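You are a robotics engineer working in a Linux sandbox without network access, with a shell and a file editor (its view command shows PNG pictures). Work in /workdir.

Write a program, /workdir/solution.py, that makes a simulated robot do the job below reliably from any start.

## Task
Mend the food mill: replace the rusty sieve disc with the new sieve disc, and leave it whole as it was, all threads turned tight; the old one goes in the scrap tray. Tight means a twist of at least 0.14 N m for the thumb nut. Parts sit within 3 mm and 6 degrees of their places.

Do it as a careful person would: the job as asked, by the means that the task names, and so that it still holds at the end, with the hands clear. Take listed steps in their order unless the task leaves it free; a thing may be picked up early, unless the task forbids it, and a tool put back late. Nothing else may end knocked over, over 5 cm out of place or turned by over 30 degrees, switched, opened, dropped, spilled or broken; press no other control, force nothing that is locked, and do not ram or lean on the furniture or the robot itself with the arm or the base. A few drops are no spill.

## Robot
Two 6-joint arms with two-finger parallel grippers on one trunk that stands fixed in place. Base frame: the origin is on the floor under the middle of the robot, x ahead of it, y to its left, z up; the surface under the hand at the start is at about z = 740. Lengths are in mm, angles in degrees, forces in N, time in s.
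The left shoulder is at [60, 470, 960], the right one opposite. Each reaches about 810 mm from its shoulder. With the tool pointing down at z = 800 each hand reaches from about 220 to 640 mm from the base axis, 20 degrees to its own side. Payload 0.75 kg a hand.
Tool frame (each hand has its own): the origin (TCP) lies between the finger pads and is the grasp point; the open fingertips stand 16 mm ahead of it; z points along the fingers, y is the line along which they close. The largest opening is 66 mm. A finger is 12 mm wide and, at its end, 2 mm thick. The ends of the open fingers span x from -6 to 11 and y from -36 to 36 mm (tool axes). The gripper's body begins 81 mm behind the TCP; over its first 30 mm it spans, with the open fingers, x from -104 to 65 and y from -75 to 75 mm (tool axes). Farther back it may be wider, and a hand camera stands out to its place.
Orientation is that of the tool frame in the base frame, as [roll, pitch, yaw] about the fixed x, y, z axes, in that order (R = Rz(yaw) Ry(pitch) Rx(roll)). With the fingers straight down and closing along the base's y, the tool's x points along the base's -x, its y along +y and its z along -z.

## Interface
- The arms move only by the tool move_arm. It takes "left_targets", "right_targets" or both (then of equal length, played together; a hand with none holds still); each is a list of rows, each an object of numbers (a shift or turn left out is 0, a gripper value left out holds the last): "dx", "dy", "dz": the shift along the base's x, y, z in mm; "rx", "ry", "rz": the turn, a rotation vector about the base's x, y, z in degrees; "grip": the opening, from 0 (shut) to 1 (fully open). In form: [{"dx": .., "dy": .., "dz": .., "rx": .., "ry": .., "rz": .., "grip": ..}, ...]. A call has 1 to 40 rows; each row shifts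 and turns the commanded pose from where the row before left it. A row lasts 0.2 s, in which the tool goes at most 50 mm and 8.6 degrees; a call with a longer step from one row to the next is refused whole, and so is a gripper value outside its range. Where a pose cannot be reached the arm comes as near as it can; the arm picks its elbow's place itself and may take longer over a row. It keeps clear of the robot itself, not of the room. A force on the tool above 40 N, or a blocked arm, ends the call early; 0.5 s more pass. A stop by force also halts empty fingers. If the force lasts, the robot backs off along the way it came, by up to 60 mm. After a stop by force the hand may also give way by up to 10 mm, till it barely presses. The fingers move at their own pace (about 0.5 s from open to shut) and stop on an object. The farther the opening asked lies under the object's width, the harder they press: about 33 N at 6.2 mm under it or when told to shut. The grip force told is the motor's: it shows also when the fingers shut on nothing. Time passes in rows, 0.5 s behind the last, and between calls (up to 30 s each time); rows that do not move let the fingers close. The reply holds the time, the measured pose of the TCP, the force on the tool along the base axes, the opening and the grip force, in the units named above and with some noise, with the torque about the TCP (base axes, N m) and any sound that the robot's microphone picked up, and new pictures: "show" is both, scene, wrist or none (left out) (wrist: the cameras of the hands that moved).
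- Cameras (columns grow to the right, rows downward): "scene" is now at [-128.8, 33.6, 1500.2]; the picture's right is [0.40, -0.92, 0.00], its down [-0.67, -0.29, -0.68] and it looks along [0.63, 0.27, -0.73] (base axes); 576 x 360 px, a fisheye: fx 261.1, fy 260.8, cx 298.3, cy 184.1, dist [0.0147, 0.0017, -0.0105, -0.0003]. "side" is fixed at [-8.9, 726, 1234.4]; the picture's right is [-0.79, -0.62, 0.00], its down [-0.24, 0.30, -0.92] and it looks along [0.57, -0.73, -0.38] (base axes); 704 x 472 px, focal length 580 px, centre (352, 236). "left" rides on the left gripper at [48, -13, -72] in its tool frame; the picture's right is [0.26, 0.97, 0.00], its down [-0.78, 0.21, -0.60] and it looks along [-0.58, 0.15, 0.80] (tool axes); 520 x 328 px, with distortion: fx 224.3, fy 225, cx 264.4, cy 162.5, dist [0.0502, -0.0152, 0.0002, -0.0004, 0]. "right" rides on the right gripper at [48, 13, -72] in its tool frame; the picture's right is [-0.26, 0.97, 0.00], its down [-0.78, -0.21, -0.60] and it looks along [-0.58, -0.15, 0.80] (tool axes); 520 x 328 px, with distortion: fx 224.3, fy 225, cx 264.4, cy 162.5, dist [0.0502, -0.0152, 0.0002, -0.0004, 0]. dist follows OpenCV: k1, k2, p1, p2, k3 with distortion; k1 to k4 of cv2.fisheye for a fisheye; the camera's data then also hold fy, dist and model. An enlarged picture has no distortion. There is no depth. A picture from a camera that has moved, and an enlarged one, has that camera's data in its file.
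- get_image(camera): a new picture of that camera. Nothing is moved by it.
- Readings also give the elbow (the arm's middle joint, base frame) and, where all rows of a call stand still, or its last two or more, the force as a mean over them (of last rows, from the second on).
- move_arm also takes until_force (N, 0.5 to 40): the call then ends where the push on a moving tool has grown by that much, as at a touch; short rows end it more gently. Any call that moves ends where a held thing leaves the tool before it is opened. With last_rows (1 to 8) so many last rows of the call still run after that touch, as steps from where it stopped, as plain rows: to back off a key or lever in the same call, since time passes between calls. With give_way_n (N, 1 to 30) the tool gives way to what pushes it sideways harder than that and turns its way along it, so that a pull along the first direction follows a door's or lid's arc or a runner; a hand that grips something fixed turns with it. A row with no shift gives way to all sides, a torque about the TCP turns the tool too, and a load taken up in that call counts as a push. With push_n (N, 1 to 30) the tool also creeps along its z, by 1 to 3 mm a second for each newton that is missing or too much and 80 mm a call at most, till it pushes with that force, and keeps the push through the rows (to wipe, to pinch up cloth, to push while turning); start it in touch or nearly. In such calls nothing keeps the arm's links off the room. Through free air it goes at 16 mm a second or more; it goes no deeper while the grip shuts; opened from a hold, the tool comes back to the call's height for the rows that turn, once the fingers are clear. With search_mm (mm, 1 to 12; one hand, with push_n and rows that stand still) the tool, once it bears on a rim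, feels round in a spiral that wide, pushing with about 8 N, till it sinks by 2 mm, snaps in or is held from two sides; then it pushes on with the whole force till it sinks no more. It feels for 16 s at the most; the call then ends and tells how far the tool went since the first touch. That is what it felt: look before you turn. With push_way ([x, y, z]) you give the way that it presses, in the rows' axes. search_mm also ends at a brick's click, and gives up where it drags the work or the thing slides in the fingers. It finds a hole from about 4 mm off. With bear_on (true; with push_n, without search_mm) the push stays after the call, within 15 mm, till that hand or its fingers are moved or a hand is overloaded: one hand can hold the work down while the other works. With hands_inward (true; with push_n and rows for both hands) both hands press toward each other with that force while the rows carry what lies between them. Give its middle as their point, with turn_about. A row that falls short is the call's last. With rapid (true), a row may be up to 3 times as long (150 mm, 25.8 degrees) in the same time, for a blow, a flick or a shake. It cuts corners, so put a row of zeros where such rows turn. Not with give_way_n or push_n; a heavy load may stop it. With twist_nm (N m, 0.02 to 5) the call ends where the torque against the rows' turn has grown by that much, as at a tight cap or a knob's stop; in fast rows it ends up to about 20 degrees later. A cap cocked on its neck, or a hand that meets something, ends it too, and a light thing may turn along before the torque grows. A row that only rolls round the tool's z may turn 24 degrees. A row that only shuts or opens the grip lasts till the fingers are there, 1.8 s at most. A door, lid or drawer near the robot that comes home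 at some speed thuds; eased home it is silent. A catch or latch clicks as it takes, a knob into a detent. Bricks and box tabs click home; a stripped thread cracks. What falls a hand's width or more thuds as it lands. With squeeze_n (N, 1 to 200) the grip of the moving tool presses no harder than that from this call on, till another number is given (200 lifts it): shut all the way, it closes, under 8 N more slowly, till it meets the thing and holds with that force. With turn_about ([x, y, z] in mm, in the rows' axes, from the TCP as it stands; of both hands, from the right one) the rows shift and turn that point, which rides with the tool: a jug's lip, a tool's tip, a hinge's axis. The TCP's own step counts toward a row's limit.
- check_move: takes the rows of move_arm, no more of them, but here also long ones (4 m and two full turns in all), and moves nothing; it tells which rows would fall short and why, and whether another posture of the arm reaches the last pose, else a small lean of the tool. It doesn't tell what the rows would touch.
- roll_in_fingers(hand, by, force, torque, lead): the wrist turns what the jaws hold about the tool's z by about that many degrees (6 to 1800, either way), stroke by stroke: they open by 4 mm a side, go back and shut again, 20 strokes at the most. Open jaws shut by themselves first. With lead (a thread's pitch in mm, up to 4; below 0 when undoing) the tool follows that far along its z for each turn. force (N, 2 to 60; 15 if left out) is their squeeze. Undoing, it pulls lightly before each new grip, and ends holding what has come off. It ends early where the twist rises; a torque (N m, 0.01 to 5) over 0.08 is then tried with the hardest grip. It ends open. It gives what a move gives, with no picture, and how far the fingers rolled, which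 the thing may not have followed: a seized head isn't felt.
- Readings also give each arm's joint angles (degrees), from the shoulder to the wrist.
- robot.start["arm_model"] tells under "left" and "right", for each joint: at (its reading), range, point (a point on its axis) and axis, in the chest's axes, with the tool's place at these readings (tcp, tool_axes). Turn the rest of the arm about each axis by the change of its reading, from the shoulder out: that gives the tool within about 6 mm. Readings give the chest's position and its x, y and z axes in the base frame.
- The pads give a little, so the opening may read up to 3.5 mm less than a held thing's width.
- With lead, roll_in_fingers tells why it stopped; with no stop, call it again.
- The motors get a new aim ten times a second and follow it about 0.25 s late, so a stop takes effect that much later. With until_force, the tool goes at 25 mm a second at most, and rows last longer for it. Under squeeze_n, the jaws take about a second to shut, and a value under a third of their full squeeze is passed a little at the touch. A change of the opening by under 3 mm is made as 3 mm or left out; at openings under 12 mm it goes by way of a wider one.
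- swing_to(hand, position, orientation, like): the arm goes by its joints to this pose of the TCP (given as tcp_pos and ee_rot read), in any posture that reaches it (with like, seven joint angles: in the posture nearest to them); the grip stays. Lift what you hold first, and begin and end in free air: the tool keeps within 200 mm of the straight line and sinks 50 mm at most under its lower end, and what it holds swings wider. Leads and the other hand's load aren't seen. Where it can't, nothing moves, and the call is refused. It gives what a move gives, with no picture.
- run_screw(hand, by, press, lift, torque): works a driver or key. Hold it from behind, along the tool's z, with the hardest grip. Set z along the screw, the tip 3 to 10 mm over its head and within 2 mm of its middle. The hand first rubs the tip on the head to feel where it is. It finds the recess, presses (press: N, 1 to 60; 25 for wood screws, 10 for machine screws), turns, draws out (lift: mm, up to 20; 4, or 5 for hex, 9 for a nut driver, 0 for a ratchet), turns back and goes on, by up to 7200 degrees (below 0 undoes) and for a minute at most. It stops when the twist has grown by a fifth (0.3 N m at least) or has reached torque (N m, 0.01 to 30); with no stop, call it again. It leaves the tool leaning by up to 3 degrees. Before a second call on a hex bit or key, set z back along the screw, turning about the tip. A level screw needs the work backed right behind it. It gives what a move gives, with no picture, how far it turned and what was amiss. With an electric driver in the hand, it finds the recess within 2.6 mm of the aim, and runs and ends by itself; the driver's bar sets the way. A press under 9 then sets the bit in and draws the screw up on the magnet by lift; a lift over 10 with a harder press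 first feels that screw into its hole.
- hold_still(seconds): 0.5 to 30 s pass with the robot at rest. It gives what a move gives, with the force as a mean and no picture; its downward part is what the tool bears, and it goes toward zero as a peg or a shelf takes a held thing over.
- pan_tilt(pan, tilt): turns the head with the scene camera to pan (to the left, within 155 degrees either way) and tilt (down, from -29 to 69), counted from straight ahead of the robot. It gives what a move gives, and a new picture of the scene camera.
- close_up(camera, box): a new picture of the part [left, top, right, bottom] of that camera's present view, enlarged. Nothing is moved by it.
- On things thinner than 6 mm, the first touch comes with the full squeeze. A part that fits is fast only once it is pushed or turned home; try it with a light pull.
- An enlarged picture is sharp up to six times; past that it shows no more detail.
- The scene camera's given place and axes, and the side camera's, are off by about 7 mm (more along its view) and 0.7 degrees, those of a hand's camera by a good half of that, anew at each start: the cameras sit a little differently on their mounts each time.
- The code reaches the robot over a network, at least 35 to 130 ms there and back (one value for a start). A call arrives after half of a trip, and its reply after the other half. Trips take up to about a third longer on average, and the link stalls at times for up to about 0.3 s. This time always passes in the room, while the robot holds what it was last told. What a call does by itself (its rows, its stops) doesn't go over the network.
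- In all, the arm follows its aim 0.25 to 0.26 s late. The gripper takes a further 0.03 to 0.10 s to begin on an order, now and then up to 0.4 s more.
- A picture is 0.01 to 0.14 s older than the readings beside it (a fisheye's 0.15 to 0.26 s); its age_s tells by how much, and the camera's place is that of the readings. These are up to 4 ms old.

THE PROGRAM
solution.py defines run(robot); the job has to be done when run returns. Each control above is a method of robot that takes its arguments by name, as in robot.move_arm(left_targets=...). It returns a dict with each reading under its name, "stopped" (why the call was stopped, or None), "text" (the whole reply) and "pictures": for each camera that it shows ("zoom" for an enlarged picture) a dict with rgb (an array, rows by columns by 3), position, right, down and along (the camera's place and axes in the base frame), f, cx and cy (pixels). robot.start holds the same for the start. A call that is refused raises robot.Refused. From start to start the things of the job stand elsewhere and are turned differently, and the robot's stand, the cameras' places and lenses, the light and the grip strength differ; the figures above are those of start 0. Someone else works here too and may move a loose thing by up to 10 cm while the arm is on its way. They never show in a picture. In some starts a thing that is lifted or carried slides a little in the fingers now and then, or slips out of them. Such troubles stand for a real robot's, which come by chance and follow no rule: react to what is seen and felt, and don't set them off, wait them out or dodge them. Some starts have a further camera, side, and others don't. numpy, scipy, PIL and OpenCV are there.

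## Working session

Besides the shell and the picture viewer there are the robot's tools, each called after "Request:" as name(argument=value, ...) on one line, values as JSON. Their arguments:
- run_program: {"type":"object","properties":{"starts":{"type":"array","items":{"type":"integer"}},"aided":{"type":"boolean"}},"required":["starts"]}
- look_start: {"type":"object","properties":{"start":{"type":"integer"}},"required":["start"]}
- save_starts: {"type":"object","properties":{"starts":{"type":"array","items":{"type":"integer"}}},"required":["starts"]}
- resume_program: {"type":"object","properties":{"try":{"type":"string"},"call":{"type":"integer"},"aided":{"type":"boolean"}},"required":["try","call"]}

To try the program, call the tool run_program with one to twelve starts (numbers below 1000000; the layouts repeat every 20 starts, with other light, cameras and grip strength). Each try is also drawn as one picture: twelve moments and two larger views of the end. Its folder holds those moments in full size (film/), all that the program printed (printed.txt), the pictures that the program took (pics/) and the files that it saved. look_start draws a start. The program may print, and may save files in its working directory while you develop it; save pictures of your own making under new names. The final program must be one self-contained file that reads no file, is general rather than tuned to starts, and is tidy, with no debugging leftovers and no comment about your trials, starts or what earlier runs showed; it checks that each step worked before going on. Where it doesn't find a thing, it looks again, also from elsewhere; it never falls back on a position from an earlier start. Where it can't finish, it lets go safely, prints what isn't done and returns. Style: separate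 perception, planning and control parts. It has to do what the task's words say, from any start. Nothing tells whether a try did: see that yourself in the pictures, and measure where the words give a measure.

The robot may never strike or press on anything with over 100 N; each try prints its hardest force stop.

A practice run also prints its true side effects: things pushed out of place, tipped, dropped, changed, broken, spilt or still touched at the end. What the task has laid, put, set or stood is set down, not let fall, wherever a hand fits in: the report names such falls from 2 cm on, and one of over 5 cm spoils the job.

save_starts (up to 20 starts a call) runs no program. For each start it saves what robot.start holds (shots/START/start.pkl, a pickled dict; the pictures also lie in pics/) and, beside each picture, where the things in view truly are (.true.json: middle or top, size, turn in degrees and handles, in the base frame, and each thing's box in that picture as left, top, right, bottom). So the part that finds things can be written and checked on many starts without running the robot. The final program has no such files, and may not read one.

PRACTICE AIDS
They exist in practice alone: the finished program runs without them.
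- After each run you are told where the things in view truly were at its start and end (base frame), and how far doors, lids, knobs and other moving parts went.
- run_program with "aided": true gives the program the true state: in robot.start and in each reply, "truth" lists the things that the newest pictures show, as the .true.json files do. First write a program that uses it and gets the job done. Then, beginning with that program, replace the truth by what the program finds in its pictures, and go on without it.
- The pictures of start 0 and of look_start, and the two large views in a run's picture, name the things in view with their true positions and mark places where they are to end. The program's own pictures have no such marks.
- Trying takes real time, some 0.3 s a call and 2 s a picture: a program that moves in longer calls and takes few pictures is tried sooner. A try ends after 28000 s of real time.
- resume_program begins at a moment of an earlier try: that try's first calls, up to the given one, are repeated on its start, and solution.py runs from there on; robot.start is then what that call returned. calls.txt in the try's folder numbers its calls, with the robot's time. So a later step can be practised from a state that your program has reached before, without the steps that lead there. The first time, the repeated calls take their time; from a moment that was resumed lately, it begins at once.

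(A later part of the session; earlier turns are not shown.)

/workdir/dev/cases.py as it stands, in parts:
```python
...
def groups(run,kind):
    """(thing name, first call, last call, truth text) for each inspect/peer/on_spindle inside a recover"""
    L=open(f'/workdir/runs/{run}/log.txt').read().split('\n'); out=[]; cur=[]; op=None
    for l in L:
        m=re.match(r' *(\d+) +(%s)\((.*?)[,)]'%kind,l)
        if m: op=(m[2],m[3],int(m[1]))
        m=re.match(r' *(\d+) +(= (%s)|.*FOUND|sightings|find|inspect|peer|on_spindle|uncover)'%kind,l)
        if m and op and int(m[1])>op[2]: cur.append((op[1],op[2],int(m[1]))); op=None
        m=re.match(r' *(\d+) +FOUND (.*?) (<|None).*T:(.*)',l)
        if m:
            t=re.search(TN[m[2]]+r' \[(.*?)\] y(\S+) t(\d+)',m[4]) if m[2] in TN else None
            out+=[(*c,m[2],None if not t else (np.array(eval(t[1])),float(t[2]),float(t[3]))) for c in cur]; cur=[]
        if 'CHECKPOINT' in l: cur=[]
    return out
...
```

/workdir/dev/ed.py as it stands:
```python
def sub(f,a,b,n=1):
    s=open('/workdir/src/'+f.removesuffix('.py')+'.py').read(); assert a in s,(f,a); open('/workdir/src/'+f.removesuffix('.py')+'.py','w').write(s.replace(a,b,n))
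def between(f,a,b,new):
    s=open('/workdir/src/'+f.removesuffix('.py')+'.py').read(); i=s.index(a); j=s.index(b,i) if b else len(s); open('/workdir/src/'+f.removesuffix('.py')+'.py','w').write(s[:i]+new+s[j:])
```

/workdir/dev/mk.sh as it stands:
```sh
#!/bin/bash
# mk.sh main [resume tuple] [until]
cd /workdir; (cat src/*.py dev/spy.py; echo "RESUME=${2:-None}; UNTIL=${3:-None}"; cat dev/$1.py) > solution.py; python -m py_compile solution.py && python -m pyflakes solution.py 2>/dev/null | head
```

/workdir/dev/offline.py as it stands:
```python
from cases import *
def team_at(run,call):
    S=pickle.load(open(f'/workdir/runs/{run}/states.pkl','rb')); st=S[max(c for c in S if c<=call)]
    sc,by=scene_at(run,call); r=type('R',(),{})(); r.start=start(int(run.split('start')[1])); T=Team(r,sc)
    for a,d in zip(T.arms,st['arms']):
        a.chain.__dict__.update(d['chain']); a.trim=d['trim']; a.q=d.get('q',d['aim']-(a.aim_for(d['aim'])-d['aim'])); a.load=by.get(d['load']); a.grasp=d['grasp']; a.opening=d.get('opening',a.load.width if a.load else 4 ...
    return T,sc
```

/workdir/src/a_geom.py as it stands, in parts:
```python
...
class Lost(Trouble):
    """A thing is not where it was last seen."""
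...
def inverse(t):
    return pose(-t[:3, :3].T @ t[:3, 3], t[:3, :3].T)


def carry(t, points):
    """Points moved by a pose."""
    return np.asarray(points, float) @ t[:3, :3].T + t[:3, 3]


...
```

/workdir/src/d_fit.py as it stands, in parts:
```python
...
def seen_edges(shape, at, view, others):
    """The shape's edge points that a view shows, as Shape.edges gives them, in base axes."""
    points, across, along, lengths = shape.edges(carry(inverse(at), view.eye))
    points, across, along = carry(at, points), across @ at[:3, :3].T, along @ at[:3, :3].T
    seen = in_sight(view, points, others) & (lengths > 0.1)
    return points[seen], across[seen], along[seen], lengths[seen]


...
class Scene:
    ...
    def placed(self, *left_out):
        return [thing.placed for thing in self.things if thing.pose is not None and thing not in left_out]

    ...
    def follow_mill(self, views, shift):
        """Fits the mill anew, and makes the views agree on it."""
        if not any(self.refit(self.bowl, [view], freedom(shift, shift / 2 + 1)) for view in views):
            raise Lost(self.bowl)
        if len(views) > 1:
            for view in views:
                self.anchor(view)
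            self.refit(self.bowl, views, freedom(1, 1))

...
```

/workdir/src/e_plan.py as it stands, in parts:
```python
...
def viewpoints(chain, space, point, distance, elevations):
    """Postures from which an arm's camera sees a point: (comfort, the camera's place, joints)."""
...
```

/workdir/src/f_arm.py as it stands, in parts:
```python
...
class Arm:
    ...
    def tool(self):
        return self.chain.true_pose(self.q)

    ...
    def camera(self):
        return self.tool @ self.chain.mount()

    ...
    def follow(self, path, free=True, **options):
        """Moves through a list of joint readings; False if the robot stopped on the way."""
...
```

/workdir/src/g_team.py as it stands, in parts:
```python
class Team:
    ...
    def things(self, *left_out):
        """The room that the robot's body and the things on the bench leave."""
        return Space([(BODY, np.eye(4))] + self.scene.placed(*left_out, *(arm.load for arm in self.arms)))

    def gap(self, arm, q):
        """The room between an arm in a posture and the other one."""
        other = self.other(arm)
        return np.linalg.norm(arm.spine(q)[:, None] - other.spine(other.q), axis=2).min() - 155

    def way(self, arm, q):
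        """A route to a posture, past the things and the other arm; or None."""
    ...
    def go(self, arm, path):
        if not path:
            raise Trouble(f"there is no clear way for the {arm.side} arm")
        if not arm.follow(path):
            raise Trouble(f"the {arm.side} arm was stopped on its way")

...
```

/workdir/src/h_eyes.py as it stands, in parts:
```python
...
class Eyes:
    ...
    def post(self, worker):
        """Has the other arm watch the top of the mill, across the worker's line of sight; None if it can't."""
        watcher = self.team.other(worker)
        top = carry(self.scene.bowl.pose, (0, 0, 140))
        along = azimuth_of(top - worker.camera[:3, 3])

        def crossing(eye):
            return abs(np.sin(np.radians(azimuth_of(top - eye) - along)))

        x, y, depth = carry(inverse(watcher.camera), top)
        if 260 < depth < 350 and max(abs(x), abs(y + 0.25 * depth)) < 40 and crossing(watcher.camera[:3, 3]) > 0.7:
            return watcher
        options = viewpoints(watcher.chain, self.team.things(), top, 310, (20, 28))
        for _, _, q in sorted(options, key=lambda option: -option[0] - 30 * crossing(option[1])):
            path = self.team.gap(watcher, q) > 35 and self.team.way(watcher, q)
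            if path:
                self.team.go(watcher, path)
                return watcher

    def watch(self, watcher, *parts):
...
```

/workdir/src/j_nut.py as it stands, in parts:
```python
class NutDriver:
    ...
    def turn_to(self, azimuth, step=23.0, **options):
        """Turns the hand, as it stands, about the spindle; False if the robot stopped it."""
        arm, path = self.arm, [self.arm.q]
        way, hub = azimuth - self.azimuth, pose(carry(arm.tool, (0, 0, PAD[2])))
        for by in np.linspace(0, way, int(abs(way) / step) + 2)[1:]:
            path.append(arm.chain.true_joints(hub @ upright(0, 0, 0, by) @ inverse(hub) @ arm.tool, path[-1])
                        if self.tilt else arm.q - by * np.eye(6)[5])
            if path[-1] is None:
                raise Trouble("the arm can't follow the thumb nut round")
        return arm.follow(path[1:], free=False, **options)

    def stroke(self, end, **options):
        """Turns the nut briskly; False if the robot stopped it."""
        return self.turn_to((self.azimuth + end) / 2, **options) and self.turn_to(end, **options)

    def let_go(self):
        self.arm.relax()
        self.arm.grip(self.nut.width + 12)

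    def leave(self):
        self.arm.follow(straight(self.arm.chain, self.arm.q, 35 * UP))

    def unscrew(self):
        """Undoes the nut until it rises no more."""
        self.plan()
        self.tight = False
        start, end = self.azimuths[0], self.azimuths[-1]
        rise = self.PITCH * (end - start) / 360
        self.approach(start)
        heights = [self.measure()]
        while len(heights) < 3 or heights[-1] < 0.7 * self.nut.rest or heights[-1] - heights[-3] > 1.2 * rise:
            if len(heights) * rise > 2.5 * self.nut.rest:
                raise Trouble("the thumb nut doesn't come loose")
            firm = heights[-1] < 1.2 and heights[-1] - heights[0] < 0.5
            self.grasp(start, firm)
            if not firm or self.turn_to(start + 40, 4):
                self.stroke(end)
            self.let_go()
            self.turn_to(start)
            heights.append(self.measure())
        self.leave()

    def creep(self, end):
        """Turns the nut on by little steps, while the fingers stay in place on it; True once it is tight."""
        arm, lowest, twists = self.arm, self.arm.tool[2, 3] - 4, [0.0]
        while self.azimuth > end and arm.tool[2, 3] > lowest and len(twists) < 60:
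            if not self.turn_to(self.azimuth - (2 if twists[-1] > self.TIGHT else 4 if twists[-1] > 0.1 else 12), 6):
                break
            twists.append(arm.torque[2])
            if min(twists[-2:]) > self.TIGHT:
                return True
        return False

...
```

View /tmp/m.png

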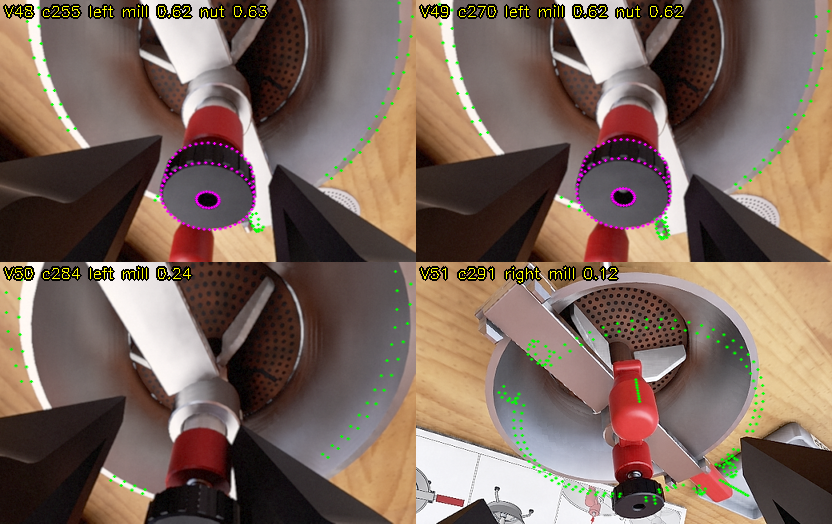

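```bash
cd /workdir; grep -l "unscrew()" runs/*/log.txt | wc -l; grep -H -B1 "STOP" runs/0[23]*/log.txt | grep -v "^--" | cut -c1-190 | grep -E "STOP" | sed -e 's/runs\///' -e 's/\/log.txt//' -e 's/  */ /g' | cut -c1-130 | head -40
```

```text
50
021_start0: 199 STOP move_arm stopped in row 19 (right hand): the force on the tool passed its limit at 49 N (the readings are fro
021_start1: 78 STOP move_arm stopped in row 18 (right hand): the held thing left the tool; the commanded pose is now the measured 
021_start7: 204 STOP move_arm stopped in row 22 (right hand): the held thing left the tool; the commanded pose is now the measured
027_start0: 483 STOP move_arm stopped in row 5 (right hand): the held thing left the tool; the commanded pose is now the measured 
027_start1: 533 STOP move_arm stopped in row 13 (right hand): the force on the tool passed its limit at 40 N (the readings are fro
027_start15: 212 STOP move_arm stopped in row 26 (right hand): the held thing left the tool; the commanded pose is now the measure
027_start15: 839 STOP move_arm stopped in row 7 (right hand): the held thing left the tool; the commanded pose is now the measured
031_start1: 848 STOP move_arm stopped in row 4 (right hand): the held thing left the tool; the commanded pose is now the measured 
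032_start2: 332 STOP move_arm stopped in row 8 (right hand): the held thing left the tool; the commanded pose is now the measured 
032_start3: 683 STOP move_arm stopped in row 12 (right hand): the torque grew by the amount asked; the commanded pose is now the m
032_start4: 195 STOP move_arm stopped in row 6 (right hand): the held thing left the tool; the commanded pose is now the measured 
034_start12: 227 STOP move_arm stopped in row 19 (right hand): the held thing left the tool; the commanded pose is now the measure
034_start12: 340 STOP move_arm stopped in row 7 (left hand): the held thing left the tool; the commanded pose is now the measured 
036_start0: 372 STOP move_arm stopped in row 11 (right hand): the force on the tool passed its limit at 43 N (the readings are fro
036_start16:1306 STOP move_arm stopped in row 7 (right hand): the held thing left the tool; the commanded pose is now the measured
036_start16:1324 STOP move_arm stopped in row 6 (right hand): the force on the tool passed its limit at 40 N (the readings are fro
036_start16:1326 STOP move_arm stopped in row 5 (right hand): the force on the tool passed its limit at 40 N (the readings are fro
036_start16:1328 STOP move_arm stopped in row 5 (right hand): the force on the tool passed its limit at 40 N (the readings are fro
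036_start16:1330 STOP move_arm stopped in row 5 (right hand): the force on the tool passed its limit at 41 N (the readings are fro
036_start16:1333 STOP move_arm stopped in row 3 (right hand): the force on the tool passed its limit at 46 N (the readings are fro
036_start16:1335 STOP move_arm stopped in row 4 (right hand): the force on the tool passed its limit at 42 N (the readings are fro
036_start16:1349 STOP move_arm stopped in row 6 (right hand): the force on the tool passed its limit at 40 N (the readings are fro
036_start16:1356 STOP move_arm stopped in row 4 (right hand): the force on the tool passed its limit at 40 N (the readings are fro
036_start16:1358 STOP move_arm stopped in row 4 (right hand): the force on the tool passed its limit at 44 N (the readings are fro
036_start16:1360 STOP move_arm stopped in row 3 (right hand): the force on the tool passed its limit at 44 N (the readings are fro
036_start16:1362 STOP move_arm stopped in row 3 (right hand): the force on the tool passed its limit at 45 N (the readings are fro
036_start16:1364 STOP move_arm stopped in row 3 (right hand): the force on the tool passed its limit at 53 N (the readings are fro
036_start16:1366 STOP move_arm stopped in row 3 (right hand): the force on the tool passed its limit at 46 N (the readings are fro
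036_start16:1368 STOP move_arm stopped in row 3 (right hand): the force on the tool passed its limit at 48 N (the readings are fro
036_start16:1370 STOP move_arm stopped in row 3 (right hand): the force on the tool passed its limit at 40 N (the readings are fro
036_start16:1387 STOP move_arm stopped in row 7 (right hand): the force on the tool passed its limit at 40 N (the readings are fro
036_start16:1395 STOP move_arm stopped in row 4 (right hand): the force on the tool passed its limit at 44 N (the readings are fro
036_start16:1397 STOP move_arm stopped in row 3 (right hand): the force on the tool passed its limit at 45 N (the readings are fro
036_start16:1399 STOP move_arm stopped in row 3 (right hand): the force on the tool passed its limit at 42 N (the readings are fro
036_start16:1401 STOP move_arm stopped in row 3 (right hand): the force on the tool passed its limit at 40 N (the readings are fro
036_start16:1403 STOP move_arm stopped in row 3 (right hand): the force on the tool passed its limit at 40 N (the readings are fro
036_start16:1405 STOP move_arm stopped in row 3 (right hand): the force on the tool passed its limit at 45 N (the readings are fro
036_start16:1407 STOP move_arm stopped in row 3 (right hand): the force on the tool passed its limit at 42 N (the readings are fro
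036_start16:1424 STOP move_arm stopped in row 6 (right hand): the force on the tool passed its limit at 40 N (the readings are fro
036_start16:1426 STOP move_arm stopped in row 4 (right hand): the force on the tool passed its limit at 40 N (the readings are fro
```

```bash
cd /workdir; for f in runs/0[23]*/log.txt; do grep -A1 "left the tool" $f | grep -E "turn_to" | sed "s|^|$f |" | cut -c1-150; done; grep -B12 -A3 "left the tool" runs/032_start4/log.txt | cut -c1-150 | head -20
```

```text
runs/027_start15/log.txt  839      turn_to(-58.77, 6) -> False az-55.6 F[0.5 2.  0.7] Tz-0.07
runs/039_start29/log.txt  280      turn_to(30) -> False az-5.9 F[ 2.4 -6.4  2. ] Tz-0.01
 179      pick(right, crank, <3.4 -0.6 24.9 y-10.0 l154.0>)
 180        locate(right, crank, 8)
 181          refit(food mill, [V47], arr) -> True s0.66 d[-0.16 -0.41  0.    0.    0.   -0.07] <363.4 -31.0 740.0 y-63.3 l0.0>
 181          refit(crank, [V47], arr) -> True s0.60 d[ 0.2   0.41 -1.59  0.72 -1.12  3.31] <363.6 -30.4 864.1 y-100.2 l3.4>
 182        grip(right, 37.60) -> 37.20 F[-0.8 -0.3 -1.4]
 183        settle(right, <362.0 -34.5 913.0 y-110.2 l154.0>) -> 0.91 [-1.07 -0.84 -1.04 -0.44  0.17  0.11]
 183        locate(right, crank, 3)
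 184          refit(food mill, [V48], arr) -> True s0.63 d[0.34 0.26 0.   0.   0.   0.01] <363.7 -30.8 740.0 y-63.2 l0.0>
 184          refit(crank, [V48], arr) -> True s0.68 d[ 0.34  0.57 -0.5   0.43  0.21  0.02] <364.3 -29.6 863.6 y-100.2 l3.7>
 185        settle(right, <362.7 -33.8 896.5 y-110.2 l154.0>) -> 0.51 [ 0.07 -0.46 -1.43 -0.39  0.18 -0.27]
 190        settle(right, <362.7 -33.8 888.5 y-110.2 l154.0>) -> 0.99 [ 0.2  -0.56 -0.69 -0.26  0.03 -0.25]
 191        grip(right, 0) -> 22.70 F[ 0.7 -0.1 -0.7]
 195          STOP move_arm stopped in row 6 (right hand): the held thing left the tool; the commanded pose is now the measured one
 195        !! lift Dropped [the crank is not where it was]
 195      !! pick Dropped [the crank is not where it was]
 195    !! take Dropped [the crank is not where it was]
```

```bash
cd /workdir/dev; cat cases.py | head -40; cat > e1.py <<'E'
from ed import *
sub('j_nut','''        """Turns the hand, as it stands, about the spindle; False if the robot stopped it."""''','''        """Turns the hand, as it stands, about the spindle; False if the twist stopped it."""''')
sub('j_nut','''        return arm.follow(path[1:], free=False, **options)
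''','''        done = arm.follow(path[1:], free=False, **options)
        if not done and "torque" not in str(arm.reply["stopped"]):
            self.let_go()
            self.leave()
            raise Lost(self.scene.bowl)
        return done
''')
sub('j_nut','''"""Turns the nut briskly; False if the robot stopped it."""''','''"""Turns the nut briskly; False if the twist stopped it."""''')
sub('j_nut','''            if not firm or self.turn_to(start + 40, 4):
                self.stroke(end)
''','''            if firm:
                self.turn_to(start + 40, 4)
            self.stroke(end)
''')
sub('j_nut','''            if not self.turn_to(self.azimuth - (2 if twists[-1] > self.TIGHT else 4 if twists[-1] > 0.1 else 12), 6):
                break
''','''            self.turn_to(self.azimuth - (2 if twists[-1] > self.TIGHT else 4 if twists[-1] > 0.1 else 12), 6)
''')
E
python e1.py; cat > t_post.py <<'E'
from offline import *
import sys,time
T,sc=team_at('039_start23',501)
for a in T.arms: print(a.side,a.tool[:3,3].round(),a.load and a.load.name)
if T.arms[0].load: T.arms[0].load.pose=T.arms[0].tool@inverse(T.arms[0].grasp)
w,k=T.arms[1],T.arms[0]
top=carry(sc.bowl.pose,(0,0,140))
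for el in ((20,28),(36,44)):
    opts=viewpoints(w.chain,T.things(),top,310,el); print(el,len(opts))
    for c,eye,q in opts[:40]: print(round(c),eye.round(),round(T.gap(w,q)),bool(T.way(w,q)),end=' | ')
E
python t_post.py
```

```text
from load import *
import re,os
TN={'thumb nut':'nut','crank':'crank','bridge':'bridge','paddle':'paddle','rusty disc':'rusty','new disc':'disc','food mill':'bowl'}
def scene_at(run,call):
    S=pickle.load(open(f'/workdir/runs/{run}/states.pkl','rb')); k=max(c for c in S if c<=call); sc=Scene(); by={t.name:t for t in sc.things}
    for n,d in S[k]['things'].items(): by[n].__dict__.update(d)
    return sc,by
def groups(run,kind):
    """(thing name, first call, last call, truth text) for each inspect/peer/on_spindle inside a recover"""
    L=open(f'/workdir/runs/{run}/log.txt').read().split('\n'); out=[]; cur=[]; op=None
    for l in L:
        m=re.match(r' *(\d+) +(%s)\((.*?)[,)]'%kind,l)
        if m: op=(m[2],m[3],int(m[1]))
        m=re.match(r' *(\d+) +(= (%s)|.*FOUND|sightings|find|inspect|peer|on_spindle|uncover)'%kind,l)
        if m and op and int(m[1])>op[2]: cur.append((op[1],op[2],int(m[1]))); op=None
        m=re.match(r' *(\d+) +FOUND (.*?) (<|None).*T:(.*)',l)
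        if m:
            t=re.search(TN[m[2]]+r' \[(.*?)\] y(\S+) t(\d+)',m[4]) if m[2] in TN else None
            out+=[(*c,m[2],None if not t else (np.array(eval(t[1])),float(t[2]),float(t[3]))) for c in cur]; cur=[]
        if 'CHECKPOINT' in l: cur=[]
    return out
def mid(t,at): return carry(at,(t.shape.corners.min(0)+t.shape.corners.max(0))/2)
def b(at): return 'None' if at is None else '<%.0f %.0f %.0f y%.0f l%.0f>'%(*at[:3,3],yaw_of(at),lean_of(at))
right [ 356. -134.  952.] new disc
left [519. 198. 828.] None
(20, 28) 43
8 [494. 117. 992.] 33 True | 15 [ 430.  130. 1019.] 17 True | 17 [424. 144. 992.] 27 True | 12 [490. 118. 995.] 32 True | 15 [ 359.  140. 1019.] 10 False | 17 [349. 152. 992.] 20 True | 12 [419. 144. 995.] 24 True | 15 [ 287.  131. 1019.] 2 False | 10 [274. 140. 992.] 13 False | 8 [344. 150. 995.] 16 True | 6 [ 220.  103. 1019.] -6 False | 1 [ 162.   59. 1019.] -4 False | 12 [147.  61. 992.] 15 False | 6 [202. 105. 995.] 7 False | 11 [ 118.    2. 1019.] 7 False | 16 [103.  -0. 992.] 24 False | 14 [145.  57. 995.] 14 False | 12 [  90.  -65. 1019.] 20 False | 16 [ 76. -71. 992.] 34 False | 14 [102.  -5. 995.] 24 False | 10 [  80. -136. 1019.] 29 False | 8 [ 76. -76. 995.] 34 False | 13 [ 418.  112. 1054.] -5 False | 18 [ 418.  127. 1031.] 4 False | 14 [ 484.  100. 1034.] 11 False | 16 [ 351.  119. 1054.] -17 False | 19 [ 348.  133. 1031.] -6 False | 14 [ 418.  125. 1034.] 2 False | 18 [ 285.  109. 1054.] -27 False | 21 [ 278.  121. 1031.] -17 False | 16 [ 348.  132. 1034.] -11 False | 19 [ 224.   82. 1054.] -34 False | 19 [ 214.   92. 1031.] -21 False | 15 [ 279.  120. 1034.] -22 False | 17 [ 172.   40. 1054.] -31 False | 20 [ 159.   47. 1031.] -15 False | 19 [ 215.   91. 1034.] -22 False | 15 [ 132.  -14. 1054.] -20 False | 18 [ 118.  -11. 1031.]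 -4 False | 16 [ 160.   46. 1034.] -15 False | (36, 44) 36
20 [ 410.  104. 1067.] -21 False | 1 [ 476.   78. 1069.] -9 False | 18 [ 343.   94. 1086.] -45 False | 21 [ 346.  110. 1067.] -34 False | 16 [ 416.  101. 1069.] -24 False | 19 [ 283.   82. 1086.] -56 False | 23 [ 282.   98. 1067.] -45 False | 18 [ 353.  108. 1069.] -38 False | 20 [ 229.   56. 1086.] -63 False | 24 [ 224.   71. 1067.] -49 False | 20 [ 289.   99. 1069.] -48 False | 19 [ 184.   16. 1086.] -59 False | 22 [ 175.   29. 1067.] -43 False | 20 [ 230.   73. 1069.] -51 False | 17 [ 150.  -34. 1086.] -45 False | 20 [ 138.  -24. 1067.] -31 False | 18 [ 180.   33. 1069.] -44 False | 15 [ 130.  -92. 1086.] -41 False | 10 [ 116.  -84. 1067.] -27 False | 17 [ 142.  -19. 1069.] -31 False | 12 [ 333.   65. 1114.] -73 False | 22 [ 344.   81. 1099.] -62 False | 10 [ 414.   72. 1101.] -48 False | 20 [ 281.   52. 1114.] -88 False | 24 [ 288.   70. 1099.] -75 False | 19 [ 358.   80. 1101.] -63 False | 20 [ 235.   25. 1114.] -94 False | 24 [ 236.   45. 1099.] -81 False | 20 [ 302.   73. 1101.] -77 False | 19 [ 197.  -12. 1114.] -87 False | 23 [ 193.    8. 1099.] -74 False | 20 [ 249.   51. 1101.] -83 False | 14 [ 170.  -58. 1114.] -79 False | 18 [ 161.  -40. 1099.] -64 False | 19 [ 204.   17. 1101.] -76 False | 5 [ 169.  -28. 1101.] -66 False | 
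```

```bash
cd /workdir/dev; cat > e1.py <<'E'
from ed import *
sub('d_fit','''        """Fits the mill anew, and makes the views agree on it."""
        if not any(''','''        """Fits the mill anew, and makes the views agree on it; a view in which it is covered tells nothing."""
        views = [view for view in views if len(seen_edges(*self.bowl.placed, view, self.placed(self.bowl))[0]) > 10]
        if views and not any(''')
sub('h_eyes','''        if 260 < depth < 350 and max(abs(x), abs(y + 0.25 * depth)) < 40 and crossing(watcher.camera[:3, 3]) > 0.7:
            return watcher
        options = viewpoints(watcher.chain, self.team.things(), top, 310, (20, 28))
        for _, _, q in sorted(options, key=lambda option: -option[0] - 30 * crossing(option[1])):
            path = self.team.gap(watcher, q) > 35 and self.team.way(watcher, q)
            if path:
                self.team.go(watcher, path)
                return watcher
''','''        if 260 < depth < 400 and max(abs(x), abs(y + 0.25 * depth)) < 40 and crossing(watcher.camera[:3, 3]) > 0.7:
            return watcher
        for distance in (310, 380):
            options = viewpoints(watcher.chain, self.team.things(), top, distance, (20, 28))
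            for _, _, q in sorted(options, key=lambda option: -option[0] - 30 * crossing(option[1])):
                path = self.team.gap(watcher, q) > 35 and self.team.way(watcher, q)
                if path:
                    self.team.go(watcher, path)
                    return watcher
''')
E
python e1.py; sed -i 's/for el in ((20,28),(36,44))/for el in ((20,28),)/; s/top,310,el/top,380,el/' t_post.py; head -12 load.py; python t_post.py
```

```text
import pickle,glob,time
for f in sorted(glob.glob('/workdir/src/*.py')): exec(open(f).read())
from PIL import Image
np.set_printoptions(precision=2,suppress=True,linewidth=200)
def mkview(d):
    if 'png' in d: d=dict(d,rgb=cv2.imdecode(d['png'],1))
    v=View.__new__(View); v.__dict__.update(d); v.hands=hand_at(d['hand'],d['opening'])[:2] if d.get('hand') is not None else [((FINGERS[-1],FINGERS[1],PALM)[i%3 if i<2 else (i-2)%3],t) for i,t in enumerate(d.get('hand_poses',[]))]; v.tensor=None; return v
def start(s): return pickle.load(open(f'/workdir/shots/{s%20}/start.pkl','rb'))
def sheet(ims,cols,name='/tmp/m.png'):
    h=max(i.shape[0] for i in ims); w=max(i.shape[1] for i in ims)
    ims=[cv2.copyMakeBorder(i,0,h-i.shape[0],0,w-i.shape[1],0) for i in ims]
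    while len(ims)%cols: ims.append(ims[0]*0)
right [ 356. -134.  952.] new disc
left [519. 198. 828.] None
(20, 28) 44
15 [ 447.  190. 1050.] 71 True | 17 [ 439.  207. 1017.] 84 True | 12 [ 520.  176. 1021.] 92 True | 15 [ 359.  202. 1050.] 60 True | 17 [ 347.  217. 1017.] 74 True | 12 [ 433.  207. 1021.] 81 True | 15 [ 271.  191. 1050.] 48 True | 14 [ 256.  202. 1017.] 63 True | 13 [ 341.  215. 1021.] 69 True | 10 [ 189.  158. 1050.] 38 True | 5 [ 171.  164. 1017.] 54 True | 2 [ 251.  199. 1021.] 54 True | 6 [ 118.  104. 1050.] 40 True | 16 [ 100.  106. 1017.] 63 True | 10 [ 167.  160. 1021.] 54 True | 12 [  64.   34. 1050.] 53 False | 16 [  45.   31. 1017.] 74 False | 14 [  97.  100. 1021.] 62 True | 12 [  30.  -48. 1050.] 56 False | 16 [  13.  -56. 1017.] 76 False | 14 [  44.   25. 1021.] 74 False | 4 [  18. -136. 1050.] 46 False | 7 [  13.  -62. 1021.] 71 False | 15 [ 432.  168. 1093.] 43 True | 18 [ 432.  186. 1065.] 57 True | 13 [ 512.  154. 1068.] 67 True | 16 [ 350.  177. 1093.] 27 True | 19 [ 345.  194. 1065.] 41 True | 14 [ 432.  184. 1068.] 53 True | 18 [ 269.  164. 1093.] 12 False | 21 [ 260.  180. 1065.] 28 True | 16 [ 346.  192. 1068.] 36 True | 20 [ 194.  131. 1093.] 2 False | 23 [ 181.  144. 1065.] 20 True | 20 [ 261.  178. 1068.] 22 True | 18 [ 130.   80. 1093.] 4 False | 20 [ 114.   89. 1065.] 27 False | 18 [ 182.  142. 1068.] 17 True | 15 [  81.   13. 1093.] 17 False | 18 [  64.   18. 1065.] 38 False | 
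```

```bash
cd /workdir; dev/mk.sh m_job; wc -l solution.py; free -m | head -2
```

```text
2554 solution.py
               total        used        free      shared  buff/cache   available
Mem:            3984         426        3135          13         718        3557
```

Request:
run_program(starts=[44,47,41,45,46,50,51,52], aided=true)

```text
start 44: the program ran to its end; ended at 1330 s after 740 calls; force stops 0; side effects: none; picture: runs/040_start44/film.png
truly, at the start (base frame, mm): food mill bowl middle [365.0, 0.0, 821.0], turned -65.0 degrees; sieve disc middle [475.0, -279.0, 753.0], turned -96.0 degrees; mill paddle middle [386.0, -54.0, 821.0], turned -65.0 degrees; mill bridge middle [381.0, -43.0, 843.0], turned -65.0 degrees; mill crank middle [374.0, -71.0, 883.0], turned -105.0 degrees; thumb nut middle [381.0, -43.0, 894.0], turned -65.0 degrees; rusty sieve disc middle [381.0, -43.0, 786.0], turned -65.0 degrees; scrap tray top [425.0, 295.0, 744.0], turned -90.0 degrees; scrap tray middle [425.0, 295.0, 752.0], turned -90.0 degrees; leaflet middle [645.0, 78.0, 873.0], turned -91.0 degrees
truly, at the end (base frame, mm): food mill bowl middle [364.0, -5.0, 821.0], turned -67.0 degrees; sieve disc middle [379.0, -48.0, 786.0], turned 161.0 degrees; mill paddle middle [383.0, -59.0, 821.0], turned -66.0 degrees; mill bridge middle [379.0, -49.0, 843.0], turned -67.0 degrees; mill crank middle [371.0, -76.0, 883.0], turned -106.0 degrees; thumb nut middle [378.0, -49.0, 894.0], turned 162.0 degrees; rusty sieve disc middle [426.0, 294.0, 757.0], turned 65.0 degrees; scrap tray top [425.0, 295.0, 744.0], turned -90.0 degrees; scrap tray middle [425.0, 295.0, 752.0], turned -90.0 degrees
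DONE {}

start 47: the program ran to its end; ended at 1456 s after 825 calls; force stops 0; side effects: none; picture: runs/040_start47/film.png
truly, at the start (base frame, mm): food mill bowl middle [381.0, -92.0, 821.0], turned -103.0 degrees; sieve disc middle [393.0, -417.0, 753.0], turned -165.0 degrees; mill paddle middle [365.0, -148.0, 821.0], turned -103.0 degrees; mill bridge middle [367.0, -136.0, 843.0], turned -103.0 degrees; mill crank middle [345.0, -154.0, 883.0], turned -142.0 degrees; thumb nut middle [367.0, -136.0, 894.0], turned -103.0 degrees; rusty sieve disc middle [367.0, -136.0, 786.0], turned -103.0 degrees; scrap tray top [425.0, 195.0, 744.0], turned -90.0 degrees; leaflet middle [690.0, -67.0, 873.0], turned -90.0 degrees; scrap tray middle [425.0, 195.0, 752.0], turned -90.0 degrees
truly, at the end (base frame, mm): food mill bowl middle [378.0, -96.0, 821.0], turned -103.0 degrees; sieve disc middle [364.0, -140.0, 786.0], turned -116.0 degrees; mill paddle middle [361.0, -151.0, 821.0], turned -103.0 degrees; mill bridge middle [364.0, -139.0, 843.0], turned -103.0 degrees; mill crank middle [342.0, -158.0, 883.0], turned -142.0 degrees; thumb nut middle [364.0, -140.0, 894.0], turned -4.0 degrees; rusty sieve disc middle [427.0, 193.0, 757.0], turned 61.0 degrees; scrap tray top [425.0, 195.0, 744.0], turned -90.0 degrees; scrap tray middle [425.0, 195.0, 752.0], turned -90.0 degrees
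DONE {}

start 41: the program ran to its end; ended at 1444 s after 832 calls; force stops 0; side effects: none; picture: runs/040_start41/film.png
truly, at the start (base frame, mm): food mill bowl middle [381.0, 5.0, 821.0], turned -121.0 degrees; sieve disc middle [454.0, -295.0, 753.0], turned -134.0 degrees; mill paddle middle [347.0, -43.0, 821.0], turned -121.0 degrees; mill bridge middle [353.0, -33.0, 843.0], turned -121.0 degrees; mill crank middle [327.0, -42.0, 883.0], turned -161.0 degrees; thumb nut middle [353.0, -33.0, 894.0], turned -121.0 degrees; rusty sieve disc middle [353.0, -33.0, 786.0], turned -121.0 degrees; scrap tray top [475.0, 295.0, 744.0], turned -90.0 degrees; scrap tray middle [475.0, 295.0, 752.0], turned -90.0 degrees
truly, at the end (base frame, mm): food mill bowl middle [382.0, -10.0, 821.0], turned -127.0 degrees; sieve disc middle [351.0, -44.0, 786.0], turned -66.0 degrees; mill paddle middle [343.0, -54.0, 821.0], turned -127.0 degrees; mill bridge middle [350.0, -46.0, 843.0], turned -127.0 degrees; mill crank middle [323.0, -52.0, 883.0], turned -165.0 degrees; thumb nut middle [351.0, -45.0, 894.0], turned 93.0 degrees; rusty sieve disc middle [477.0, 294.0, 757.0], turned -144.0 degrees; scrap tray top [475.0, 295.0, 744.0], turned -90.0 degrees; scrap tray middle [475.0, 295.0, 752.0], turned -90.0 degrees
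DONE {}

start 45: the program ran to its end; ended at 1434 s after 795 calls; force stops 0; side effects: none; picture: runs/040_start45/film.png
truly, at the start (base frame, mm): food mill bowl middle [439.0, -57.0, 821.0], turned -83.0 degrees; sieve disc middle [463.0, -291.0, 753.0], turned 3.0 degrees; mill paddle middle [442.0, -115.0, 821.0], turned -83.0 degrees; mill bridge middle [440.0, -104.0, 843.0], turned -83.0 degrees; mill crank middle [425.0, -128.0, 883.0], turned -123.0 degrees; thumb nut middle [440.0, -104.0, 894.0], turned -83.0 degrees; rusty sieve disc middle [440.0, -104.0, 786.0], turned -83.0 degrees; scrap tray top [575.0, 245.0, 744.0], turned -90.0 degrees; scrap tray middle [575.0, 245.0, 752.0], turned -90.0 degrees
truly, at the end (base frame, mm): food mill bowl middle [437.0, -62.0, 821.0], turned -84.0 degrees; sieve disc middle [438.0, -108.0, 786.0], turned -94.0 degrees; mill paddle middle [438.0, -120.0, 821.0], turned -85.0 degrees; mill bridge middle [438.0, -110.0, 843.0], turned -84.0 degrees; mill crank middle [421.0, -132.0, 883.0], turned -125.0 degrees; thumb nut middle [437.0, -108.0, 894.0], turned -65.0 degrees; rusty sieve disc middle [578.0, 242.0, 757.0], turned -81.0 degrees; scrap tray top [575.0, 245.0, 744.0], turned -90.0 degrees; scrap tray middle [575.0, 245.0, 752.0], turned -90.0 degrees
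DONE {}

start 46: the program ran to its end; ended at 2718 s after 1595 calls; force stops 0; side effects: none; picture: runs/040_start46/film.png
truly, at the start (base frame, mm): food mill bowl middle [354.0, -102.0, 821.0], turned -61.0 degrees; sieve disc middle [320.0, -451.0, 753.0], turned -137.0 degrees; mill paddle middle [379.0, -155.0, 821.0], turned -61.0 degrees; mill bridge middle [373.0, -144.0, 843.0], turned -61.0 degrees; mill crank middle [368.0, -172.0, 883.0], turned -101.0 degrees; thumb nut middle [373.0, -144.0, 894.0], turned -61.0 degrees; rusty sieve disc middle [373.0, -144.0, 786.0], turned -61.0 degrees; scrap tray top [425.0, 195.0, 744.0], turned -90.0 degrees; scrap tray middle [425.0, 195.0, 752.0], turned -90.0 degrees
truly, at the end (base frame, mm): food mill bowl middle [353.0, -105.0, 821.0], turned -62.0 degrees; sieve disc middle [372.0, -148.0, 786.0], turned -10.0 degrees; mill paddle middle [378.0, -159.0, 821.0], turned -62.0 degrees; mill bridge middle [372.0, -148.0, 843.0], turned -62.0 degrees; mill crank middle [366.0, -176.0, 883.0], turned -103.0 degrees; thumb nut middle [372.0, -148.0, 894.0], turned 27.0 degrees; rusty sieve disc middle [428.0, 193.0, 757.0], turned 129.0 degrees; scrap tray top [425.0, 195.0, 744.0], turned -90.0 degrees; scrap tray middle [425.0, 195.0, 752.0], turned -90.0 degrees
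DONE {'new disc': 3}

start 50: the program ran to its end; ended at 1541 s after 851 calls; force stops 0; side effects: none; picture: runs/040_start50/film.png
truly, at the start (base frame, mm): food mill bowl middle [419.0, -95.0, 821.0], turned -129.0 degrees; sieve disc middle [506.0, -428.0, 753.0], turned -37.0 degrees; mill paddle middle [379.0, -137.0, 821.0], turned -129.0 degrees; mill bridge middle [386.0, -128.0, 843.0], turned -129.0 degrees; mill crank middle [358.0, -133.0, 883.0], turned -169.0 degrees; thumb nut middle [386.0, -128.0, 894.0], turned -129.0 degrees; rusty sieve disc middle [386.0, -128.0, 786.0], turned -129.0 degrees; scrap tray top [525.0, 195.0, 744.0], turned -90.0 degrees; scrap tray middle [525.0, 195.0, 752.0], turned -90.0 degrees
truly, at the end (base frame, mm): food mill bowl middle [418.0, -104.0, 821.0], turned -133.0 degrees; sieve disc middle [384.0, -135.0, 786.0], turned -48.0 degrees; mill paddle middle [378.0, -144.0, 821.0], turned -126.0 degrees; mill bridge middle [384.0, -134.0, 843.0], turned -133.0 degrees; mill crank middle [356.0, -140.0, 883.0], turned -171.0 degrees; thumb nut middle [384.0, -135.0, 894.0], turned -11.0 degrees; rusty sieve disc middle [528.0, 194.0, 757.0], turned -136.0 degrees; scrap tray top [525.0, 195.0, 744.0], turned -90.0 degrees; scrap tray middle [525.0, 195.0, 752.0], turned -90.0 degrees
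DONE {}

start 51: the program ran to its end; ended at 1623 s after 929 calls; force stops 0; side effects: none; picture: runs/040_start51/film.png
truly, at the start (base frame, mm): food mill bowl middle [352.0, -77.0, 821.0], turned -41.0 degrees; sieve disc middle [502.0, -418.0, 753.0], turned 37.0 degrees; mill paddle middle [394.0, -118.0, 821.0], turned -41.0 degrees; mill bridge middle [385.0, -110.0, 843.0], turned -41.0 degrees; mill crank middle [389.0, -138.0, 883.0], turned -81.0 degrees; thumb nut middle [385.0, -110.0, 894.0], turned -41.0 degrees; rusty sieve disc middle [385.0, -110.0, 786.0], turned -41.0 degrees; scrap tray top [525.0, 195.0, 744.0], turned -90.0 degrees; scrap tray middle [525.0, 195.0, 752.0], turned -90.0 degrees
truly, at the end (base frame, mm): food mill bowl middle [353.0, -83.0, 821.0], turned -45.0 degrees; sieve disc middle [383.0, -118.0, 786.0], turned 63.0 degrees; mill paddle middle [391.0, -126.0, 821.0], turned -46.0 degrees; mill bridge middle [383.0, -118.0, 843.0], turned -45.0 degrees; mill crank middle [387.0, -146.0, 883.0], turned -83.0 degrees; thumb nut middle [383.0, -118.0, 894.0], turned -173.0 degrees; rusty sieve disc middle [527.0, 194.0, 757.0], turned -93.0 degrees; scrap tray top [525.0, 195.0, 744.0], turned -90.0 degrees; scrap tray middle [525.0, 195.0, 752.0], turned -90.0 degrees
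DONE {'thumb nut': 1}

start 52: the program ran to its end; ended at 1916 s after 1008 calls; force stops 0; side effects: none; picture: runs/040_start52/film.png
truly, at the start (base frame, mm): food mill bowl middle [342.0, -88.0, 821.0], turned -76.0 degrees; sieve disc middle [408.0, -370.0, 753.0], turned 19.0 degrees; mill paddle middle [352.0, -145.0, 821.0], turned -76.0 degrees; mill bridge middle [349.0, -134.0, 843.0], turned -76.0 degrees; mill crank middle [337.0, -159.0, 883.0], turned -116.0 degrees; thumb nut middle [349.0, -134.0, 894.0], turned -76.0 degrees; rusty sieve disc middle [349.0, -134.0, 786.0], turned -76.0 degrees; scrap tray top [425.0, 195.0, 744.0], turned -90.0 degrees; leaflet middle [659.0, -172.0, 873.0], turned -88.0 degrees; scrap tray middle [425.0, 195.0, 752.0], turned -90.0 degrees
truly, at the end (base frame, mm): food mill bowl middle [388.0, -124.0, 821.0], turned -80.0 degrees; sieve disc middle [393.0, -170.0, 786.0], turned 72.0 degrees; mill paddle middle [403.0, -171.0, 821.0], turned -2.0 degrees; mill bridge middle [392.0, -171.0, 843.0], turned -80.0 degrees; mill crank middle [413.0, -190.0, 883.0], turned -44.0 degrees; thumb nut middle [392.0, -170.0, 894.0], turned 62.0 degrees; rusty sieve disc middle [426.0, 193.0, 757.0], turned -144.0 degrees; scrap tray top [425.0, 195.0, 744.0], turned -90.0 degrees; scrap tray middle [425.0, 195.0, 752.0], turned -90.0 degrees
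DONE {'food mill': 1, 'rusty disc': 1, 'new disc': 1, 'bridge': 1}
```

```bash
cd /workdir; grep -n -E "CHECKPOINT|FOUND|STOP|SHORT|SOUND|!!|SEATS" runs/040_start52/log.txt | cut -c1-230 | sed -e 's/  */ /g' | head -70
```

```text
1: 0 CHECKPOINT next: find the things 0s 152MB
23: 68 CHECKPOINT next: take off the thumb nut 184s 257MB
24: 68 SEATS {'rusty disc': [0.0, 0.0, 0.0, 0.0], 'paddle': [0.1, -0.2, 0.2, -0.0], 'bridge': [0.0, 0.0, 0.0, 0.0], 'crank': [0.3, -0.7, 2.2, 0.0], 'thumb nut': [0.0, 0.0, 0.0, 0.0]}
157: 198 CHECKPOINT next: take off the crank 309s 257MB
158: 198 SEATS {'rusty disc': [0.0, -0.0, 0.0, 0.0], 'paddle': [0.1, -0.2, 0.2, 0.0], 'bridge': [0.0, -0.0, 0.0, 0.0], 'crank': [0.3, -0.7, 2.2, -0.0]}
189: 220 CHECKPOINT next: take off the bridge 330s 257MB
190: 220 SEATS {'rusty disc': [0.0, -0.0, 0.0, 0.0], 'paddle': [0.1, -0.2, 0.2, 0.0], 'bridge': [0.0, -0.0, 0.0, 0.0]}
221: 251 CHECKPOINT next: take off the paddle 365s 257MB
222: 251 SEATS {'rusty disc': [0.0, -0.0, 0.0, 0.0], 'paddle': [0.1, -0.2, 0.2, 0.0]}
253: 283 CHECKPOINT next: put the rusty disc in the scrap tray 391s 257MB
254: 283 SEATS {'rusty disc': [0.0, -0.0, 0.0, 0.0]}
285: 314 CHECKPOINT next: put the rusty disc in the scrap tray 423s 257MB
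286: 314 SEATS {}
292: 316 !! locate Lost [the rusty disc is not where it was]
293: 316 !! pick Lost [the rusty disc is not where it was]
294: 316 !! take Lost [the rusty disc is not where it was]
295: 316 !! scrap Lost [the rusty disc is not where it was]
296: 316 CHECKPOINT next: find the rusty disc 425s 257MB
297: 316 SEATS {}
307: 325 FOUND rusty disc <304.5 87.7 739.0 y126.7 l0.0> mid [304.52 87.67 752.11] astray False in_mill False T: bowl [361, -115, 821] y-76.0 t0; rusty [314, 81, 753] y-168.0 t0
308: 325 CHECKPOINT next: put the rusty disc in the scrap tray 439s 257MB
309: 325 SEATS {}
339: 354 CHECKPOINT next: put on the new disc 463s 257MB
340: 354 SEATS {}
371: 388 CHECKPOINT next: put on the new disc 492s 257MB
372: 388 SEATS {}
380: 390 !! locate Lost [the new disc is not where it was]
381: 390 !! pick Lost [the new disc is not where it was]
382: 390 !! take Lost [the new disc is not where it was]
383: 390 !! install Lost [the new disc is not where it was]
384: 390 CHECKPOINT next: find the new disc 493s 257MB
385: 390 SEATS {}
395: 400 FOUND new disc <293.0 61.9 738.7 y-63.5 l0.0> mid [292.99 61.87 751.83] astray False in_mill False T: bowl [386, -122, 821] y-78.0 t0; disc [302, 55, 753] y-38.0 t0; rusty [426, 193, 757] y-144.0 t0
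396: 400 CHECKPOINT next: put on the new disc 508s 257MB
397: 400 SEATS {}
428: 431 CHECKPOINT next: put on the new disc 530s 257MB
429: 431 SEATS {}
460: 452 CHECKPOINT next: put on the new disc 545s 257MB
461: 452 SEATS {}
492: 478 CHECKPOINT next: put on the new disc 562s 257MB
493: 478 SEATS {}
522: 501 !! align Lost [the food mill is not where it was]
523: 501 !! thread_on Lost [the food mill is not where it was]
524: 501 !! install Lost [the food mill is not where it was]
525: 501 CHECKPOINT next: find the food mill 581s 257MB
526: 501 SEATS {}
533: 507 FOUND food mill <388.2 -160.3 740.0 y-77.9 l0.0> mid [ 382.26 -115.05 821.4 ] astray False in_mill False T: bowl [388, -122, 821] y-79.0 t0
534: 507 CHECKPOINT next: put on the new disc 593s 257MB
535: 507 SEATS {}
577: 566 CHECKPOINT next: put on the paddle 639s 257MB
578: 566 SEATS {'new disc': [0.6, -1.6, 0.3, 0.0]}
659: 654 CHECKPOINT next: put on the bridge 714s 257MB
660: 654 SEATS {'new disc': [0.6, -1.6, 0.3, 0.0], 'paddle': [1.3, 0.2, 0.4, 0.5]}
668: 656 !! locate Lost [the bridge is not where it was]
669: 656 !! pick Lost [the bridge is not where it was]
670: 656 !! take Lost [the bridge is not where it was]
671: 656 !! install Lost [the bridge is not where it was]
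672: 656 CHECKPOINT next: find the bridge 716s 257MB
673: 656 SEATS {'new disc': [0.6, -1.6, 0.3, 0.0], 'paddle': [1.3, 0.2, 0.4, 0.5]}
683: 666 FOUND bridge <357.7 -539.9 738.8 y-117.9 l0.0> mid [ 357.73 -539.94 749.78] astray False in_mill False T: bowl [388, -122, 821] y-79.0 t0; bridge [356, -548, 751] y-119.0 t0
684: 666 CHECKPOINT next: put on the bridge 741s 257MB
685: 666 SEATS {'new disc': [0.6, -1.6, 0.3, 0.0], 'paddle': [1.3, 0.2, 0.4, 0.5]}
741: 717 CHECKPOINT next: put on the crank 785s 257MB
742: 717 SEATS {'new disc': [0.6, -1.6, 0.3, 0.0], 'paddle': [1.3, 0.2, 0.4, 0.5], 'bridge': [0.5, -1.1, 0.5, 0.3]}
837: 813 CHECKPOINT next: put on the thumb nut 865s 257MB
838: 813 SEATS {'new disc': [0.6, -1.6, 0.3, 0.0], 'paddle': [1.3, 0.2, 0.4, 0.5], 'bridge': [0.5, -1.1, 0.5, 0.3], 'crank': [1.9, -2.8, 1.7, -1.4]}
886: 848 CHECKPOINT next: turn the thumb nut tight 890s 257MB
887: 848 SEATS {'new disc': [0.6, -1.6, 0.3, 0.0], 'paddle': [1.3, 0.2, 0.4, 0.5], 'bridge': [0.5, -1.1, 0.5, 0.3], 'crank': [1.9, -2.8, 1.7, -1.4], 'thumb nut': [0.7, 4.7, 1.1, 0.0]}
1014: 972 CHECKPOINT next: check the mill 1024s 257MB
1015: 972 SEATS {'new disc': [0.6, -1.6, 0.3, 0.0], 'paddle': [1.3, 0.2, 0.4, 0.5], 'bridge': [0.5, -1.1, 0.5, 0.3], 'crank': [1.9, -2.8, 1.7, -1.4], 'thumb nut': [0.1, -0.1, 0.0, 0.0]}
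```

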